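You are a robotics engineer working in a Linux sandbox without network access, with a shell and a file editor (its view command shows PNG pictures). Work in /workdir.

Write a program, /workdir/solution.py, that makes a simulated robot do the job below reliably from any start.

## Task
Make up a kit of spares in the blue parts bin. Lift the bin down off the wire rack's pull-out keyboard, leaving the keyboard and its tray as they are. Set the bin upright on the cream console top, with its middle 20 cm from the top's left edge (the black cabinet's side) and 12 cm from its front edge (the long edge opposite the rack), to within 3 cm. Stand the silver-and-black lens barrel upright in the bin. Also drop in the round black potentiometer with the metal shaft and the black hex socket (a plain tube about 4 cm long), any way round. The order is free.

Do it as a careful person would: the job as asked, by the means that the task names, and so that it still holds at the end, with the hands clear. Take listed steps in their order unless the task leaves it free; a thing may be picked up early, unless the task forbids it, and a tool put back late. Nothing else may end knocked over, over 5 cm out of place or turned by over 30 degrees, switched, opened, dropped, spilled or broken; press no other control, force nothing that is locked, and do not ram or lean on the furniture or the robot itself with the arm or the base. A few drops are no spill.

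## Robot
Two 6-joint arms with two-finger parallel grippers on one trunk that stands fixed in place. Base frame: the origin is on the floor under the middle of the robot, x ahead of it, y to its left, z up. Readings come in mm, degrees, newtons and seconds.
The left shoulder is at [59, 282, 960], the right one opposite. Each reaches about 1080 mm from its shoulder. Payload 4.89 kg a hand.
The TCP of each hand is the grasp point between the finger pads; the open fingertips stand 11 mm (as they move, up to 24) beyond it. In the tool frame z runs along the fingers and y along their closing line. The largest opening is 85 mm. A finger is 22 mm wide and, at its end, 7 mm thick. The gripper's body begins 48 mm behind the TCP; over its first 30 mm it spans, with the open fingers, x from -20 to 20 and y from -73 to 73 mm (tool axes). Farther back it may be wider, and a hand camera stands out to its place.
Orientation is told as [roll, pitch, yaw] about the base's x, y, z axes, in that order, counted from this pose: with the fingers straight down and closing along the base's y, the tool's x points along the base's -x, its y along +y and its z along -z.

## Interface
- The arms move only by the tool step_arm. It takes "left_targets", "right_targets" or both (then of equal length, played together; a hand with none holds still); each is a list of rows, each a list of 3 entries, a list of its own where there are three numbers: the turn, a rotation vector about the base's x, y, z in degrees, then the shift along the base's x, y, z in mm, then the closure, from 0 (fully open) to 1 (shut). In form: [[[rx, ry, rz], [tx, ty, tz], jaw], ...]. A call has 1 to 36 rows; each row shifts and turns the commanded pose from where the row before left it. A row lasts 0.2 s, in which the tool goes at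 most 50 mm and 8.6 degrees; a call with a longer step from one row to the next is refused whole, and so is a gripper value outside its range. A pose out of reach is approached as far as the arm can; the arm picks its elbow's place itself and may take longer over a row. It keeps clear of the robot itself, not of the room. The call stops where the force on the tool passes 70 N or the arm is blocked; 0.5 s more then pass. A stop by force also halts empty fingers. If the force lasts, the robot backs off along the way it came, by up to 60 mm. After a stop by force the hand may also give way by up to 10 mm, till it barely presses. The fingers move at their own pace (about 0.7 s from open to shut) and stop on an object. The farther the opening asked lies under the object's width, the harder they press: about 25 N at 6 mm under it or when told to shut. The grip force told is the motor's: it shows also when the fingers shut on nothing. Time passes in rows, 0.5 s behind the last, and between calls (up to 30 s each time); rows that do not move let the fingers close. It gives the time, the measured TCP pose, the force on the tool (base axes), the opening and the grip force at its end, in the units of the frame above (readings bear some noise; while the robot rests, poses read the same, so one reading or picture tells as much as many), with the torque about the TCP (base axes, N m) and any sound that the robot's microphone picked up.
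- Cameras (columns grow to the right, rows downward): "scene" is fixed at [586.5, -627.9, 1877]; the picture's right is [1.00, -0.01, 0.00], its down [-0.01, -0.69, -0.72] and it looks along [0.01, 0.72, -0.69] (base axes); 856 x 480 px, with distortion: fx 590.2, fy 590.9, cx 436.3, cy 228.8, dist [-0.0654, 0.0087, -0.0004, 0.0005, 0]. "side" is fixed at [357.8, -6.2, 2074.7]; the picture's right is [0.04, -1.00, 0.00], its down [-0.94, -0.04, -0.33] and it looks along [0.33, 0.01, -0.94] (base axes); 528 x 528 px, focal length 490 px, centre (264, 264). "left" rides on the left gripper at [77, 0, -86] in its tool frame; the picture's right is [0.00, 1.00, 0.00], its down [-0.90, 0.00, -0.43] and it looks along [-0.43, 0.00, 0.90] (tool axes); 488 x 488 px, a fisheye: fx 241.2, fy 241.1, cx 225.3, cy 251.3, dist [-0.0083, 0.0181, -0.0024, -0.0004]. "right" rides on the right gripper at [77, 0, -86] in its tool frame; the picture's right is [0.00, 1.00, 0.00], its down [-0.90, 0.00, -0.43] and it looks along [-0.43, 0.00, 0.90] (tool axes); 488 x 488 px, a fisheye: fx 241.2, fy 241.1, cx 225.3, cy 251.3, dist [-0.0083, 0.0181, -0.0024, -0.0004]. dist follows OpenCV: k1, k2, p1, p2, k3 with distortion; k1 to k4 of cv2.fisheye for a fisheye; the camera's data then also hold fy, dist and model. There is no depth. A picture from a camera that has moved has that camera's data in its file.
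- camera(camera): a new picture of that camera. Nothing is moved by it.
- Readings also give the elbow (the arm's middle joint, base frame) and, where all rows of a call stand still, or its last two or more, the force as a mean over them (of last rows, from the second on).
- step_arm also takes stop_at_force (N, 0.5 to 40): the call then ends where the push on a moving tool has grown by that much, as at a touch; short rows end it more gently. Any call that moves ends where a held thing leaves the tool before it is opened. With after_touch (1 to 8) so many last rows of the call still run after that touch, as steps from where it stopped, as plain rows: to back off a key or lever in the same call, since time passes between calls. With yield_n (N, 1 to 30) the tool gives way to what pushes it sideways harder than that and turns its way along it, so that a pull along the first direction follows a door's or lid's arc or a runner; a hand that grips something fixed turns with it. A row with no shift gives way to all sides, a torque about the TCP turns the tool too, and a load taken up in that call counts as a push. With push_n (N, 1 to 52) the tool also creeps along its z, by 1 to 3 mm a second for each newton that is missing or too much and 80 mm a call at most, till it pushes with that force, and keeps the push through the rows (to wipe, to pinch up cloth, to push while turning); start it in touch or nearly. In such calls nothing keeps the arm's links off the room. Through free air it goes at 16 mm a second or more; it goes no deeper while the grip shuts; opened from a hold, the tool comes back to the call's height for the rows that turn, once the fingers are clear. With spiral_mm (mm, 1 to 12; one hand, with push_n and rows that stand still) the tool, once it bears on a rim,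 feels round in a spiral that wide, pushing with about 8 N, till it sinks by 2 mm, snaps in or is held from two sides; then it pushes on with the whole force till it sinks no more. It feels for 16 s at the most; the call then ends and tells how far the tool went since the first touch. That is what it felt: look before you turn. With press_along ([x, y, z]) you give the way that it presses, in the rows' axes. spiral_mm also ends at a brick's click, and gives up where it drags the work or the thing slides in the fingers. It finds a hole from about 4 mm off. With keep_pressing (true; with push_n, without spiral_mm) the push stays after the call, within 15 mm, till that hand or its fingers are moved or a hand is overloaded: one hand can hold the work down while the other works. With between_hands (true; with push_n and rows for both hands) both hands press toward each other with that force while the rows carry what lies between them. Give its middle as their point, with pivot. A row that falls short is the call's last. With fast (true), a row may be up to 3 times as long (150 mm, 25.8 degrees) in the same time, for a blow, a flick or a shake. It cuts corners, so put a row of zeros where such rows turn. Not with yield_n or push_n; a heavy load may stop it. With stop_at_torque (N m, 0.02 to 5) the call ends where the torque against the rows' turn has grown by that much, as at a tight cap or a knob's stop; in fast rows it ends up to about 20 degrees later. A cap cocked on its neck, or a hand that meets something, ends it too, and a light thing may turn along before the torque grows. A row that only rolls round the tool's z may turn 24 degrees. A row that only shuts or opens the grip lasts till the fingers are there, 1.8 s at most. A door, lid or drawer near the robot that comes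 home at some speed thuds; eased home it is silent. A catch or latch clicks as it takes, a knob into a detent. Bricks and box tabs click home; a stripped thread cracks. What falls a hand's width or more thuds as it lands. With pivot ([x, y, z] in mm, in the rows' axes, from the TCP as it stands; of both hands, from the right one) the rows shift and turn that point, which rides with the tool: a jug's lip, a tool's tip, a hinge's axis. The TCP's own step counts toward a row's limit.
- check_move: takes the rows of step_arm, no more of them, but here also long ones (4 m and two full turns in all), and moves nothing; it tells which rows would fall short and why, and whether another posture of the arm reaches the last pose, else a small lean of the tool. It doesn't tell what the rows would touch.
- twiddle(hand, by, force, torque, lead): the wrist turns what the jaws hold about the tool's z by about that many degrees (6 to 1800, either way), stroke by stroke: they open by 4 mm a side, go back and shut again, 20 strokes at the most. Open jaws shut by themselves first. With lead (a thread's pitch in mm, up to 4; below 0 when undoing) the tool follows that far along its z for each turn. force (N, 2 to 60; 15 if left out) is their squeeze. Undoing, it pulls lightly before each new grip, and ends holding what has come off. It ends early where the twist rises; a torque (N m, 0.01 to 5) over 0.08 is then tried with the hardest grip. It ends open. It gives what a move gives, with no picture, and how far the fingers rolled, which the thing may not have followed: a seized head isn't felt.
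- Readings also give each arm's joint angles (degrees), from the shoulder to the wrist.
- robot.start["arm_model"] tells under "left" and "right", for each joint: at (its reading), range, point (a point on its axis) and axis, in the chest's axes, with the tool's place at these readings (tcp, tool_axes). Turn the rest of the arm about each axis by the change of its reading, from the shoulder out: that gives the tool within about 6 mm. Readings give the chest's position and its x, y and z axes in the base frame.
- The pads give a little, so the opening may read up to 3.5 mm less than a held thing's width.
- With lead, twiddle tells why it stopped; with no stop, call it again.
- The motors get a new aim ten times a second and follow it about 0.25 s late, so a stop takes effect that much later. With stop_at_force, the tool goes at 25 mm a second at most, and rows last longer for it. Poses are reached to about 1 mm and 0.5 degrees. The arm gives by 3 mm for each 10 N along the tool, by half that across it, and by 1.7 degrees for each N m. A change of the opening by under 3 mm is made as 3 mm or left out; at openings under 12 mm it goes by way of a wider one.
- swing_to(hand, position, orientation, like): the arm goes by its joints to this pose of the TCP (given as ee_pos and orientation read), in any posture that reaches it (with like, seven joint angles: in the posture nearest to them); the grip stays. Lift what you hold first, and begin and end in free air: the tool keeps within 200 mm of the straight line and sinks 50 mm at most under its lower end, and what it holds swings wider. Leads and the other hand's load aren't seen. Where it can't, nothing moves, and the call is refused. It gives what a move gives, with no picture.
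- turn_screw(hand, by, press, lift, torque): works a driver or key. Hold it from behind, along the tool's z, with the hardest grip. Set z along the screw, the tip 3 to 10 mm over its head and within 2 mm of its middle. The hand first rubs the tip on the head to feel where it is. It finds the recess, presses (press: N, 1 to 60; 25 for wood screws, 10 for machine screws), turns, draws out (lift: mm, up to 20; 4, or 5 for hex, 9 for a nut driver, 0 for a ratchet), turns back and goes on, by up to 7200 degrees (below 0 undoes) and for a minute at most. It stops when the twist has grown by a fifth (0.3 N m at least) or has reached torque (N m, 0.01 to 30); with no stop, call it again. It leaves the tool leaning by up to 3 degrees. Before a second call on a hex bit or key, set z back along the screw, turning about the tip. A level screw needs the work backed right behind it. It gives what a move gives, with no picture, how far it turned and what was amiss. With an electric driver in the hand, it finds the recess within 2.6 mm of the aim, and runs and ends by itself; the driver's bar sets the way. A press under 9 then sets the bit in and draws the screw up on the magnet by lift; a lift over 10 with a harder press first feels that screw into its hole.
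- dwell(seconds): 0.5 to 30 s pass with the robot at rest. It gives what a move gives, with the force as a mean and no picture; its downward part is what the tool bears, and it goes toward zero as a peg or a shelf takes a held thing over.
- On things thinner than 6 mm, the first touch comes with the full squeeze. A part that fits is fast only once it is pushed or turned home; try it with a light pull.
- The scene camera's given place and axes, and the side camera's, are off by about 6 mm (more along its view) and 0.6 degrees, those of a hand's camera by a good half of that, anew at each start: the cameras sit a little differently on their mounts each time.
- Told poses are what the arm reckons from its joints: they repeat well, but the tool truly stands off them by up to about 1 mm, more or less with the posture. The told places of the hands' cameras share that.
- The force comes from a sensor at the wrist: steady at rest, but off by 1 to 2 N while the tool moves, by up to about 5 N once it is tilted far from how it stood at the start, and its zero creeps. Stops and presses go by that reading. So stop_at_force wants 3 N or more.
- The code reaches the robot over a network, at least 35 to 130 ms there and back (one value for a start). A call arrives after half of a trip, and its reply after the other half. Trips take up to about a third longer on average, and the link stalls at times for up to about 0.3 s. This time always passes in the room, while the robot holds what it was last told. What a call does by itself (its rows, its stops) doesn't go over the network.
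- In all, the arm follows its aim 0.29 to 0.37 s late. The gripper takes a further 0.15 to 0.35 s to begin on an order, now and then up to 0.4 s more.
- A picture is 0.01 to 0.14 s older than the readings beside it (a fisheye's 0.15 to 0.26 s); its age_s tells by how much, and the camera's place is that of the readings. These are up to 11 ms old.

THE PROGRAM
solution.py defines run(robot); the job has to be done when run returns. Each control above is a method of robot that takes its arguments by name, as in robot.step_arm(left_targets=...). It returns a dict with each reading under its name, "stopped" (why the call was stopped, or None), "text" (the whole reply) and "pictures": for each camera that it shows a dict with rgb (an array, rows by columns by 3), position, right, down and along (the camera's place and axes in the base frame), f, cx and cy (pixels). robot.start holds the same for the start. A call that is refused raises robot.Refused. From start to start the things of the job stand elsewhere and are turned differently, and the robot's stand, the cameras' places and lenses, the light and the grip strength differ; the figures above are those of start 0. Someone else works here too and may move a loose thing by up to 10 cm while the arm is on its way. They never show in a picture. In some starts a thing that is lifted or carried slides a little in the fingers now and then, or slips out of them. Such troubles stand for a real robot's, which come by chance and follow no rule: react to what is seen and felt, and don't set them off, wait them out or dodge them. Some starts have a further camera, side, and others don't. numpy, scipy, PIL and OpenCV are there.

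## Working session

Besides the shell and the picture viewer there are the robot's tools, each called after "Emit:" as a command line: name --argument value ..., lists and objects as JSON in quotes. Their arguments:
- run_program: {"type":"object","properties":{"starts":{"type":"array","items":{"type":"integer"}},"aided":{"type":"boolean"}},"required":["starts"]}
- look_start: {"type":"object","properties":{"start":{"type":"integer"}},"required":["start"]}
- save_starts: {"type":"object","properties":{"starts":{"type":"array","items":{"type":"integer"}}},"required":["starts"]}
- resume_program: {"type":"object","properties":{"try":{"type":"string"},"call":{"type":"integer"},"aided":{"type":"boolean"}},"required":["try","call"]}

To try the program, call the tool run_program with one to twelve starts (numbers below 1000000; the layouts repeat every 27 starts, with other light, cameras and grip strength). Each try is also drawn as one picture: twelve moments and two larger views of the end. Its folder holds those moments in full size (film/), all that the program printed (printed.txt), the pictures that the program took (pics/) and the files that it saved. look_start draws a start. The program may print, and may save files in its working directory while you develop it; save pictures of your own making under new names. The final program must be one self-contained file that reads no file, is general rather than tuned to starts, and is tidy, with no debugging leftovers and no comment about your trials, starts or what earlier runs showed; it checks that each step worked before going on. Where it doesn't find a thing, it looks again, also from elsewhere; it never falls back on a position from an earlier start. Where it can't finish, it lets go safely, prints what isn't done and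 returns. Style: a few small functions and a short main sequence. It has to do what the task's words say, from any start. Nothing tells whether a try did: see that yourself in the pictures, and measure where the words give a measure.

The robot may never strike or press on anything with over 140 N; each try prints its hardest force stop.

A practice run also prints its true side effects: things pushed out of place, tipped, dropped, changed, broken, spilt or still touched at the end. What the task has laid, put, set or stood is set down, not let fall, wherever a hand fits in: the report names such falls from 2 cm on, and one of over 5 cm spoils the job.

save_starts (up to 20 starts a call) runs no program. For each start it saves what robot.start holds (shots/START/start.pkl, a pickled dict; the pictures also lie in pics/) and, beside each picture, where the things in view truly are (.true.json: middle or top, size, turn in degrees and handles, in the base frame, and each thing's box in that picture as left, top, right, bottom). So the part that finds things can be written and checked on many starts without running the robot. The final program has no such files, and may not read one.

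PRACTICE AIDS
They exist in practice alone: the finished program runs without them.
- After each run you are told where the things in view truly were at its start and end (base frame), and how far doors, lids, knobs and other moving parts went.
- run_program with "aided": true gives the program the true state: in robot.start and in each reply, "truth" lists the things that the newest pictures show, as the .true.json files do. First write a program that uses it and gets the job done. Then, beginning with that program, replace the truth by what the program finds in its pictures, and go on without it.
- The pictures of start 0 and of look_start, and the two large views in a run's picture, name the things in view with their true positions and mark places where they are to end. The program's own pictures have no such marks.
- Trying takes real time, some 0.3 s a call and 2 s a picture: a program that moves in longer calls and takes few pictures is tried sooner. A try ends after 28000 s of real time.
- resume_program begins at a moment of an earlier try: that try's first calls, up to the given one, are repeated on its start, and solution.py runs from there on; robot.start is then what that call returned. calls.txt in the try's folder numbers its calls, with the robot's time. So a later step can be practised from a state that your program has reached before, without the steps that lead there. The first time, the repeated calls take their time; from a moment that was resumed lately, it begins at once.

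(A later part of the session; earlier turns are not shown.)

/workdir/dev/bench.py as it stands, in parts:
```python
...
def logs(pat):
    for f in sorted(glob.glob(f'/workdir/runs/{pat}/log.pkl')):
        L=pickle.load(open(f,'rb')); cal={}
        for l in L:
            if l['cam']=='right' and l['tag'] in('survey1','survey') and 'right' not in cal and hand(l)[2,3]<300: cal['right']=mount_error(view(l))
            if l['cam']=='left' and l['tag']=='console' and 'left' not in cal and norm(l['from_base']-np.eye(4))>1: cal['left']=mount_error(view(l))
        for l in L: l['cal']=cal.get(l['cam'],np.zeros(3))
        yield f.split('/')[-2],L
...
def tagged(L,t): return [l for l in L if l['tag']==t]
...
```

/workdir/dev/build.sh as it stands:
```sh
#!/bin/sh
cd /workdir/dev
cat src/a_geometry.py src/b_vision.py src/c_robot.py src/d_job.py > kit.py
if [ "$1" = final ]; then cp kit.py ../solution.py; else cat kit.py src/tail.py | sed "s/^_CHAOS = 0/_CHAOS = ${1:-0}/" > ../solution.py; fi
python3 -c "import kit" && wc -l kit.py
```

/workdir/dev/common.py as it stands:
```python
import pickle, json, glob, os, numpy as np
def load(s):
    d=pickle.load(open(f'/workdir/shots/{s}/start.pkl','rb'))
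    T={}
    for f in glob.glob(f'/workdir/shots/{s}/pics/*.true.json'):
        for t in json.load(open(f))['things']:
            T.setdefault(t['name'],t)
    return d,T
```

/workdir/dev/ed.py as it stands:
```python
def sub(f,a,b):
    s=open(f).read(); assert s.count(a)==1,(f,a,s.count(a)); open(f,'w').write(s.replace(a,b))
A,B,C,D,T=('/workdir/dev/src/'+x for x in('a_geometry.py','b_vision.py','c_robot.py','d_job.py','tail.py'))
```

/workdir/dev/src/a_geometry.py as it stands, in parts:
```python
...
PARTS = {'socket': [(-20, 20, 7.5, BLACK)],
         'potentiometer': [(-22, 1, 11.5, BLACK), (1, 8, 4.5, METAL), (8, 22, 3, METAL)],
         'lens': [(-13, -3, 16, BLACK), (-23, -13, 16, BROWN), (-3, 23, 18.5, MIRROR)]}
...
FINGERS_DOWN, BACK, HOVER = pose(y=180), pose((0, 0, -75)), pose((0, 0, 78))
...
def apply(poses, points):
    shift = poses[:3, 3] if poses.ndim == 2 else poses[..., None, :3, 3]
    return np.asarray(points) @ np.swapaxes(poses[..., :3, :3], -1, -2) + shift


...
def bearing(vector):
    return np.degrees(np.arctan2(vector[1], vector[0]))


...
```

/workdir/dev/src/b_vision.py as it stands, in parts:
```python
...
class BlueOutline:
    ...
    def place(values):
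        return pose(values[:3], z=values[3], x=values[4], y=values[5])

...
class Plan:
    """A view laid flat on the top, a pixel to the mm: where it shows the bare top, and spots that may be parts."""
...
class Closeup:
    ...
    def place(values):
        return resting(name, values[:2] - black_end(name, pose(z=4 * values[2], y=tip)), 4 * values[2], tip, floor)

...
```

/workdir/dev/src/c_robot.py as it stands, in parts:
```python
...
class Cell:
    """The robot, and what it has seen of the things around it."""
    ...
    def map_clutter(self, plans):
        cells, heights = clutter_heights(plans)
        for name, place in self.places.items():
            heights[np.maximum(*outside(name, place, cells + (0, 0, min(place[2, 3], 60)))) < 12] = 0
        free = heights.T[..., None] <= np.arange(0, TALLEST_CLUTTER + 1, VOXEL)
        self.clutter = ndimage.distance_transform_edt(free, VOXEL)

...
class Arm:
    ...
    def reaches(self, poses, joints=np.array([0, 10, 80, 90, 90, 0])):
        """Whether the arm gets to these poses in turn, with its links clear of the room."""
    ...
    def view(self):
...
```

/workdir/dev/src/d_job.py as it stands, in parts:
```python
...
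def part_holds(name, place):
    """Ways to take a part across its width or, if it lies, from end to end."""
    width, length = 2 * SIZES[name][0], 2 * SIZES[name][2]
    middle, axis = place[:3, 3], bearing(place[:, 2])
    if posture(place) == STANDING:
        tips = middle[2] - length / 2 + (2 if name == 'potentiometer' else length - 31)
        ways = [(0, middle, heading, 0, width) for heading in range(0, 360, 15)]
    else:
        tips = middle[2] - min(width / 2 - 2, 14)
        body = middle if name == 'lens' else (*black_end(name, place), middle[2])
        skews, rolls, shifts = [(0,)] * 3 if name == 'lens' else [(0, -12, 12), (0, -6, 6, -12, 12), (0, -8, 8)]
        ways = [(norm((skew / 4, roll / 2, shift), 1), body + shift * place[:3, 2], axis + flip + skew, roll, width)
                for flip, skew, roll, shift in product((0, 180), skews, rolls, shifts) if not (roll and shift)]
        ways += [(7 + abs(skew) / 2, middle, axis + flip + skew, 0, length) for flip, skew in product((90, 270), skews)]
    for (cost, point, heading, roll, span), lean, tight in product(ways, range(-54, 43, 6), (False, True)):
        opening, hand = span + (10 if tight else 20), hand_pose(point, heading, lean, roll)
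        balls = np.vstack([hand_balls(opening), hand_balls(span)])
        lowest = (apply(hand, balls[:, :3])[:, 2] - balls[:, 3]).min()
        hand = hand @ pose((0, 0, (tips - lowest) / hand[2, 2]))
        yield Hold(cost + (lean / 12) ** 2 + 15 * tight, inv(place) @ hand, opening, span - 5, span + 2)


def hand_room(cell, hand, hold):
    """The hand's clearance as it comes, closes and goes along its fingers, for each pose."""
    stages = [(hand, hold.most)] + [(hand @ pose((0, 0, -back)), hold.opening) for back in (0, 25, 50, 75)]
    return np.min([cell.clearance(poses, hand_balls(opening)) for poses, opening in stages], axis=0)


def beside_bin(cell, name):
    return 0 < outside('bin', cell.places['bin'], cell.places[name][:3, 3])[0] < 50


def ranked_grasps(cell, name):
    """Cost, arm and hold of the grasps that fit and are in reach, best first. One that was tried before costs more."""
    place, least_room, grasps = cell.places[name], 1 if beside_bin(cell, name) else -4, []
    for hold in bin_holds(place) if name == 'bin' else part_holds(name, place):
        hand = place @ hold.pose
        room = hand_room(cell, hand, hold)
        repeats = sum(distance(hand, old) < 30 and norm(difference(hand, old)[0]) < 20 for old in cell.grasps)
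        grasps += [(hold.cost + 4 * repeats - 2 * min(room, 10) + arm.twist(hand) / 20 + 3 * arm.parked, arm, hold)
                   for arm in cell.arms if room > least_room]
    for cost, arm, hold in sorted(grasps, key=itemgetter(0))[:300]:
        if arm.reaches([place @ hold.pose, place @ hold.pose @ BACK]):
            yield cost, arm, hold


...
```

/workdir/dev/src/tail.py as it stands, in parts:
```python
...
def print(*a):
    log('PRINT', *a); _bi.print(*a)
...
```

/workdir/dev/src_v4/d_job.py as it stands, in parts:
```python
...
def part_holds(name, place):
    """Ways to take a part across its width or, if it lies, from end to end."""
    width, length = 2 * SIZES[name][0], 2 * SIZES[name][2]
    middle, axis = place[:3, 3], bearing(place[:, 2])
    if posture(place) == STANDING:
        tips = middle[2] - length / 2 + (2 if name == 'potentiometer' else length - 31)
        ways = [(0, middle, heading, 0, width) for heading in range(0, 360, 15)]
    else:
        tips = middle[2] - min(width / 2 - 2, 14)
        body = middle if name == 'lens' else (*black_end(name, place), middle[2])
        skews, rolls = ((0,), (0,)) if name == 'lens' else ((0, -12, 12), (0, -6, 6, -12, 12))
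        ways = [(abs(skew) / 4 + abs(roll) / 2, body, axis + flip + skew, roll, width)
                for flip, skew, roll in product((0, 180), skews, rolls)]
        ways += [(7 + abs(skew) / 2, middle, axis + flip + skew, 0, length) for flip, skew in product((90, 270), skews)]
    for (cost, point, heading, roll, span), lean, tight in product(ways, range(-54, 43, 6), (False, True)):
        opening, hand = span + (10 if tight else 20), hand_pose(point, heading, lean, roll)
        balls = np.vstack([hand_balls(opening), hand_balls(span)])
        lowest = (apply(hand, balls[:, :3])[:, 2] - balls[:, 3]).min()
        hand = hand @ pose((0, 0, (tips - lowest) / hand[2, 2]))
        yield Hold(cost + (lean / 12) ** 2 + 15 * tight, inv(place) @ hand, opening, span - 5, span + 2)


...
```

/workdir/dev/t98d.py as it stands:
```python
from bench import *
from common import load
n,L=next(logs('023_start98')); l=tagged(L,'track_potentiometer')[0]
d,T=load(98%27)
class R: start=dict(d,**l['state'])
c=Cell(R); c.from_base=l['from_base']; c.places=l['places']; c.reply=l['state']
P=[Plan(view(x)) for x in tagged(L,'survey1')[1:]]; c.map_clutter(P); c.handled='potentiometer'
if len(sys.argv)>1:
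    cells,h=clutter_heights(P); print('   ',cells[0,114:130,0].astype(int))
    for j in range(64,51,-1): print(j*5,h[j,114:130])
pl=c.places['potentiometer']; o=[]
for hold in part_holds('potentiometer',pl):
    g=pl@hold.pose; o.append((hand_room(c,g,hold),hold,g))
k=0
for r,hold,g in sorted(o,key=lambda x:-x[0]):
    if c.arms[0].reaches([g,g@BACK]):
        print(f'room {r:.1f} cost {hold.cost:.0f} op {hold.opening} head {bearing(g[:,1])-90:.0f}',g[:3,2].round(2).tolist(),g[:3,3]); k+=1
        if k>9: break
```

```bash
cd /workdir/dev; cp -r src src_v5a; python3 - <<'E'
from ed import *
sub(D,"""        skews, rolls, shifts = [(0,)] * 3 if name == 'lens' else [(0, -12, 12), (0, -6, 6, -12, 12), (0, -8, 8)]
        ways = [(norm((skew / 4, roll / 2, shift), 1), body + shift * place[:3, 2], axis + flip + skew, roll, width)
                for flip, skew, roll, shift in product((0, 180), skews, rolls, shifts) if not (roll and shift)]
""","""        skews, rolls = ((0,), (0,)) if name == 'lens' else ((0, -12, 12), (0, -6, 6, -12, 12))
        ways = [(abs(skew) / 4 + abs(roll) / 2, body, axis + flip + skew, roll, width)
                for flip, skew, roll in product((0, 180), skews, rolls)]
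""")
sub(D,"""for flip, skew in product((90, 270), skews)]
""","""for flip, skew in product((90, 270), skews)]
        ways += [(16, apply(place, (0, 0, 17)), axis + flip, 0, 9) for flip in (0, 180) if name == 'potentiometer']
""")
sub(D,'''"""Ways to take a part across its width or, if it lies, from end to end."""''','''"""Ways to take a part across its width or, if it lies, from end to end or by its shaft."""''')
E
./build.sh; python3 t98d.py x
```

```text
995 kit.py
    [570 575 580 585 590 595 600 605 610 615 620 625 630 635 640 645]
320 [  0   0   0   0   0   0   0 100  65  65  65  65  60  60  60  60]
315 [ 0  0  0  0  0  0  0 70 65 65 65 65 60 60 60 60]
310 [ 0  0  0  0  0  0  0 70  0  0 65 65 60 60 60 60]
305 [ 0  0  0  0  0  0  0 70  0  0 65 65 65 60 60 70]
300 [  0   0   0   0   0   0   0   5  70  65  65 100 100  60  60  65]
295 [  0   0   0   0   0   0   0  75 100  65  65  85  75  70  70  65]
290 [ 0  0  0  0  0  0 65 80 90 65 65 75 75 70 65 65]
285 [ 0  0  0  0  0  0 35 80 85 65 65 75 70 70 20 60]
280 [ 0  0  0  0  0  0  0 70 85 80 80 25 70 70 60 60]
275 [ 0  0  0  0  0  0  0 70 30 80 75 75 70 60 60  0]
270 [ 0  0  0  0  0  0  0  0  0  0  0  0 65 60  0  0]
265 [ 0  0  0  0  0  0  0  0  0  0  0  0 65 15  0  5]
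260 [ 0  0  0  0  0  0  0  0  0  0  0  0  0 10  5  5]
room -3.9 cost 13 op 64 head 63 [0.22, 0.45, -0.87] [598.  278.2  25.4]
room -4.0 cost 25 op 64 head 75 [0.17, 0.65, -0.74] [598.7 274.2  24.4]
room -4.3 cost 22 op 64 head 75 [0.15, 0.57, -0.81] [599.2 275.9  25. ]
room -4.5 cost 28 op 54 head 63 [0.22, 0.45, -0.87] [598.  278.2  25.4]
room -4.6 cost 37 op 54 head 75 [0.15, 0.57, -0.81] [599.2 275.9  25. ]
room -4.6 cost 11 op 64 head 63 [0.18, 0.36, -0.91] [598.8 279.7  25.7]
room -5.2 cost 40 op 54 head 75 [0.17, 0.65, -0.74] [598.7 274.2  24.4]
room -5.4 cost 19 op 64 head 51 [0.31, 0.39, -0.87] [596.6 279.1  25.4]
room -5.4 cost 34 op 54 head 51 [0.31, 0.39, -0.87] [596.6 279.1  25.4]
room -5.6 cost 19 op 64 head 75 [0.13, 0.48, -0.87] [599.6 277.6  25.4]
```

View /workdir/runs/023_start98/film.png

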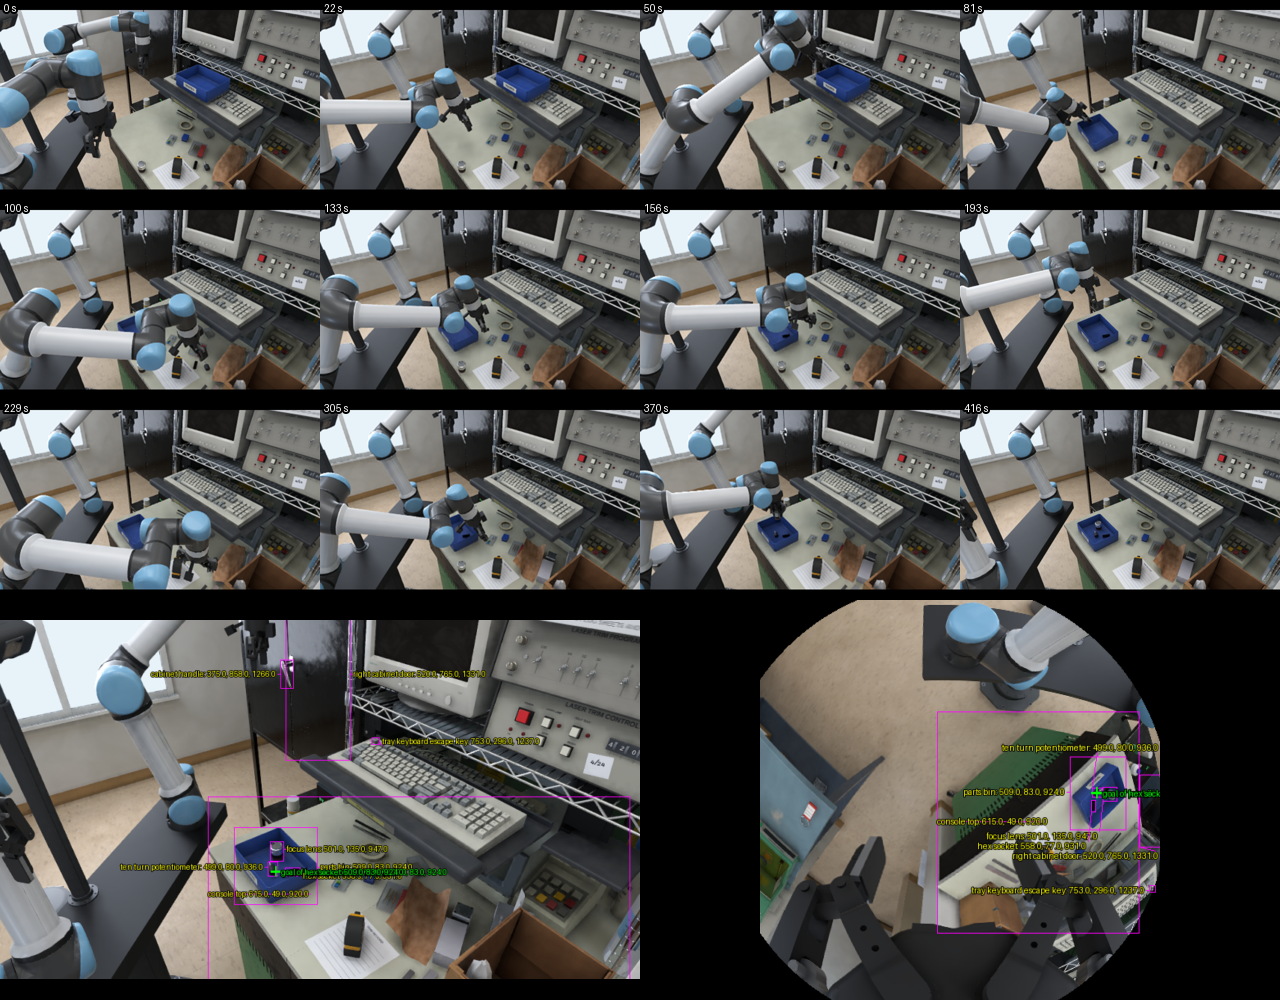

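```bash
cd /workdir/dev; cat >> t98d.py <<'E'
print('shaft', bearing(pl[:,2]), pl[:3,3])
k=0
for r,hold,g in sorted(o,key=lambda x:-x[0]):
    if hold.most<12:
        print(f'room {r:.1f} cost {hold.cost:.0f} op {hold.opening} head {bearing(g[:,1])-90:.0f}',g[:3,2].round(2).tolist(),g[:3,3],[a.reaches([g,g@BACK]) for a in c.arms]); k+=1
        if k>12: break
E
python3 t98d.py | tail -14
```

```text
shaft 153.45056495717552 [601.6 285.4  11.5]
room -16.5 cost 36 op 29 head -207 [0.72, -0.36, -0.59] [571.8 300.3  23.4] [False, False]
room -16.5 cost 51 op 19 head -207 [0.72, -0.36, -0.59] [571.8 300.3  23.4] [False, False]
room -26.8 cost 25 op 29 head -27 [-0.53, 0.26, -0.81] [596.  288.2  26.3] [False, False]
room -26.8 cost 40 op 19 head -27 [-0.53, 0.26, -0.81] [596.  288.2  26.3] [False, False]
room -30.3 cost 25 op 29 head -207 [-0.53, 0.26, -0.81] [596.  288.2  26.3] [False, False]
room -30.3 cost 40 op 19 head -207 [-0.53, 0.26, -0.81] [596.  288.2  26.3] [False, False]
room -32.0 cost 22 op 29 head -207 [-0.45, 0.22, -0.87] [594.3 289.   26.8] [False, False]
room -32.0 cost 37 op 19 head -207 [-0.45, 0.22, -0.87] [594.3 289.   26.8] [False, False]
room -32.0 cost 22 op 29 head -27 [-0.45, 0.22, -0.87] [594.3 289.   26.8] [False, False]
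room -32.0 cost 37 op 19 head -27 [-0.45, 0.22, -0.87] [594.3 289.   26.8] [False, False]
room -45.1 cost 32 op 29 head -207 [0.66, -0.33, -0.67] [573.4 299.5  24.6] [False, False]
room -45.1 cost 47 op 19 head -207 [0.66, -0.33, -0.67] [573.4 299.5  24.6] [False, False]
room -48.7 cost 28 op 29 head -27 [-0.6, 0.3, -0.74] [597.7 287.3  25.5] [False, False]
```

```bash
cd /workdir/dev; python3 - <<'E'
from ed import *
sub(D,"""        ways += [(16, apply(place, (0, 0, 17)), axis + flip, 0, 9) for flip in (0, 180) if name == 'potentiometer']
""","")
sub(D,'''from end to end or by its shaft."""''','''from end to end."""''')
E
./build.sh; diff -r src_v4 src | grep -c '^[<>]'; grep -h "plan .* room" ../runs/01[0-9]*/out.txt | sed -E 's/.*plan ([a-z]+) .*\] room (-?[0-9]+) goal.*/\1 \2/' | sort | uniq -c | sort -k2,2 -k3,3n | awk '{printf "%s:%s(x%s) ", $2,$3,$1}'; echo; cat bench.py; ls ../runs | tr '\n' ' '
```

```text
994 kit.py
31
bin:6(x1) bin:7(x2) bin:8(x4) bin:10(x2) bin:11(x2) bin:12(x3) bin:13(x4) bin:14(x2) bin:15(x1) bin:25(x1) bin:42(x1) lens:-3(x1) lens:-1(x1) lens:-0(x2) lens:1(x1) lens:2(x1) lens:3(x1) lens:4(x1) lens:5(x1) lens:6(x2) lens:9(x2) lens:10(x4) lens:11(x6) lens:12(x7) lens:13(x2) lens:14(x2) lens:15(x2) lens:16(x2) lens:17(x1) lens:18(x1) lens:19(x3) lens:20(x1) lens:22(x1) lens:24(x6) lens:27(x2) potentiometer:-2(x3) potentiometer:-1(x2) potentiometer:1(x1) potentiometer:3(x3) potentiometer:5(x1) potentiometer:6(x4) potentiometer:7(x4) potentiometer:8(x5) potentiometer:9(x6) potentiometer:10(x13) potentiometer:11(x7) potentiometer:12(x1) potentiometer:13(x3) socket:8(x1) socket:9(x2) socket:10(x10) socket:11(x5) socket:12(x6) socket:13(x2) socket:14(x2) 
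import sys, glob, pickle, time, importlib, kit
from kit import *
np.set_printoptions(precision=1,suppress=True,linewidth=220)
N={'socket':'hex socket','potentiometer':'ten turn potentiometer','lens':'focus lens','bin':'parts bin'}
def logs(pat):
    for f in sorted(glob.glob(f'/workdir/runs/{pat}/log.pkl')):
        L=pickle.load(open(f,'rb')); cal={}
        for l in L:
            if l['cam']=='right' and l['tag'] in('survey1','survey') and 'right' not in cal and hand(l)[2,3]<300: cal['right']=mount_error(view(l))
            if l['cam']=='left' and l['tag']=='console' and 'left' not in cal and norm(l['from_base']-np.eye(4))>1: cal['left']=mount_error(view(l))
        for l in L: l['cal']=cal.get(l['cam'],np.zeros(3))
        yield f.split('/')[-2],L
def rgb(l): return l['pic']['rgb'] if 'rgb' in l['pic'] else cv2.imdecode(l['pic']['png'],1)
def hand(l):
    st=l['state']; h=l['cam']; r,p,y=st[h+'_orientation']; return l['from_base']@pose(st[h+'_ee_pos'],z=y,y=p,x=r)@FINGERS_DOWN
def view(l):
    b=hand_balls(l['state'][l['cam']+'_gripper_width'])
    if l.get('load') is not None: b=np.vstack([b,l['load']])
    v=View(dict(l['pic'],rgb=rgb(l)),l['from_base'],hand(l),b); v.eye+=v.tool[:3,:3]@l.get('cal',np.zeros(3)); return v
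def true(l,n):
    t=l['truth'].get(N[n])
    if t is None: return None
    return apply(l['from_base'],t['centre'] if n!='bin' else np.add(t['top'],(0,0,26)))
def truebin(l): return pose(true(l,'bin'),z=l['truth']['parts bin']['yaw']+bearing(l['from_base'][:,0]))
def tagged(L,t): return [l for l in L if l['tag']==t]
def mont(name,ims,n=3):
    while len(ims)%n: ims=ims+[ims[0]*0]
    cv2.imwrite('/workdir/v/'+name,np.vstack([np.hstack(ims[i:i+n]) for i in range(0,len(ims),n)])[...,::-1],[1,88])
003_start0 004_start0 005_start0 006_start10 006_start3 006_start4 006_start5 007_start31 007_start40 008_start41 008_start42 008_start43 008_start44 008_start45 008_start46 008_start47 008_start48 008_start49 008_start50 008_start51 008_start52 009_start0 010_start53 010_start54 010_start55 010_start56 010_start57 010_start58 011_start59 011_start60 011_start61 011_start62 012_start63 012_start64 012_start65 012_start66 013_start67 013_start68 013_start69 013_start70 014_start70 015_start69 016_start71 016_start72 016_start73 016_start74 016_start75 016_start76 017_start75 018_start75 019_start75 020_start77 020_start78 020_start79 020_start80 020_start81 020_start82 021_start83 021_start84 021_start85 021_start86 021_start87 021_start88 021_start89 021_start90 021_start91 021_start92 022_start100 022_start101 022_start102 022_start103 022_start93 022_start94 022_start95 022_start96 022_start97 022_start98 022_start99 023_start98 
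```

```bash
cd /workdir/dev; python3 - <<'E'
from ed import *
sub(D,"1 if beside_bin(cell, name) else -4, []","1 if beside_bin(cell, name) else -3, []")
E
./build.sh; cat src_v4/a_geometry.py src_v4/b_vision.py src_v4/c_robot.py src_v4/d_job.py > kit_v4.py
cat > t_cmp.py <<'E'
from bench import *
from common import load
import kit_v4
for n,L in logs(sys.argv[1]):
    st=int(n.split('start')[1]); d,T=load(st%27); out=[]
    for tag in ('survey2',):
        S=tagged(L,tag)
        if not S: continue
        nxt=L[[i for i,x in enumerate(L) if x is S[-1]][0]+1]
        for K in (kit_v4,kit):
            class R: start=dict(d,**S[-1]['state'])
            c=K.Cell(R); c.from_base=nxt['from_base']; c.places=dict(nxt['places']); c.reply=S[-1]['state']
            c.map_clutter([K.Plan(view(x)) for x in S])
            for name in PARTS:
                if name not in c.places: continue
                c.handled=name; g=next(K.ranked_grasps(c,name),None)
                out.append(f'{name[:3]} '+('NONE' if g is None else f'c{g[2].cost:.0f} r{K.hand_room(c,c.places[name]@g[2].pose,g[2]):.0f}'))
            out.append('|')
    print(n,*out,flush=True)
E
export OMP_NUM_THREADS=1; (timeout 550 python3 t_cmp.py '01[01]_start*' > /tmp/c1 2>&1 & timeout 550 python3 t_cmp.py '01[236]_start*' > /tmp/c2 2>&1; wait); cat /tmp/c1 /tmp/c2
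```

```text
994 kit.py
010_start53 soc c5 r9 pot c10 r10 len c0 r20 | soc c8 r11 pot c17 r2 len c0 r20 |
010_start54 soc c7 r10 pot c10 r12 len c0 r12 | soc c7 r10 pot c17 r-3 len c0 r12 |
010_start55 soc c7 r10 pot c10 r12 len c1 r5 | soc c8 r11 pot c11 r-0 len c1 r5 |
010_start56 soc c8 r10 pot c13 r11 len c0 r27 | soc c8 r10 pot c17 r2 len c0 r27 |
010_start57 soc c8 r11 pot c13 r14 len c6 r21 | soc c8 r11 pot c17 r-2 len c6 r21 |
010_start58 soc c7 r10 pot c10 r11 len c2 r5 | soc c7 r10 pot c11 r-2 len c2 r5 |
011_start59 soc c7 r10 pot c10 r9 len c6 r14 | soc c8 r11 pot c10 r9 len c6 r14 |
011_start60 soc c7 r10 pot c10 r7 len c1 r2 | soc c8 r11 pot c17 r-1 len c1 r1 |
011_start61 soc c7 r10 pot c10 r10 len c0 r15 | soc c8 r12 pot c25 r-1 len c0 r15 |
011_start62 soc c7 r10 pot c10 r10 len c0 r10 | soc c8 r12 pot c13 r5 len c0 r10 |
013_start67 soc c8 r11 pot c10 r13 len c0 r27 | soc c8 r10 pot c18 r4 len c0 r27 |
013_start68 soc c8 r10 pot c11 r10 len c0 r15 | soc c8 r10 pot c17 r1 len c0 r15 |
013_start69 soc c8 r12 pot c10 r13 len c4 r14 | soc c8 r12 pot c17 r-2 len c4 r14 |
013_start70 soc c7 r10 pot c13 r10 len c2 r8 | soc c8 r11 pot c17 r2 len c2 r8 |
016_start71 soc c7 r10 pot c10 r12 len c0 r27 | soc c7 r10 pot c17 r-1 len c0 r27 |
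016_start72 soc c8 r12 pot c10 r11 len c0 r27 | soc c8 r12 pot c17 r-3 len c0 r27 |
016_start73 soc c7 r10 pot c10 r10 len c0 r27 | soc c8 r11 pot c25 r0 len c0 r27 |
016_start74 soc c8 r11 pot c11 r8 len c6 r23 | soc c8 r11 pot c17 r-1 len c6 r23 |
016_start75 soc c8 r12 pot c10 r9 len c0 r27 | soc c8 r11 pot c17 r-1 len c0 r27 |
016_start76 soc c7 r11 pot c10 r10 len c0 r21 | soc c8 r12 pot c15 r-3 len c0 r21 |
```

```bash
cd /workdir/dev; cp -r src src_v5b; cp src_v4/* src/; ./build.sh final; cmp ../solution.py ../runs/022_start103/solution.py && echo same
```

```text
983 kit.py
same
```

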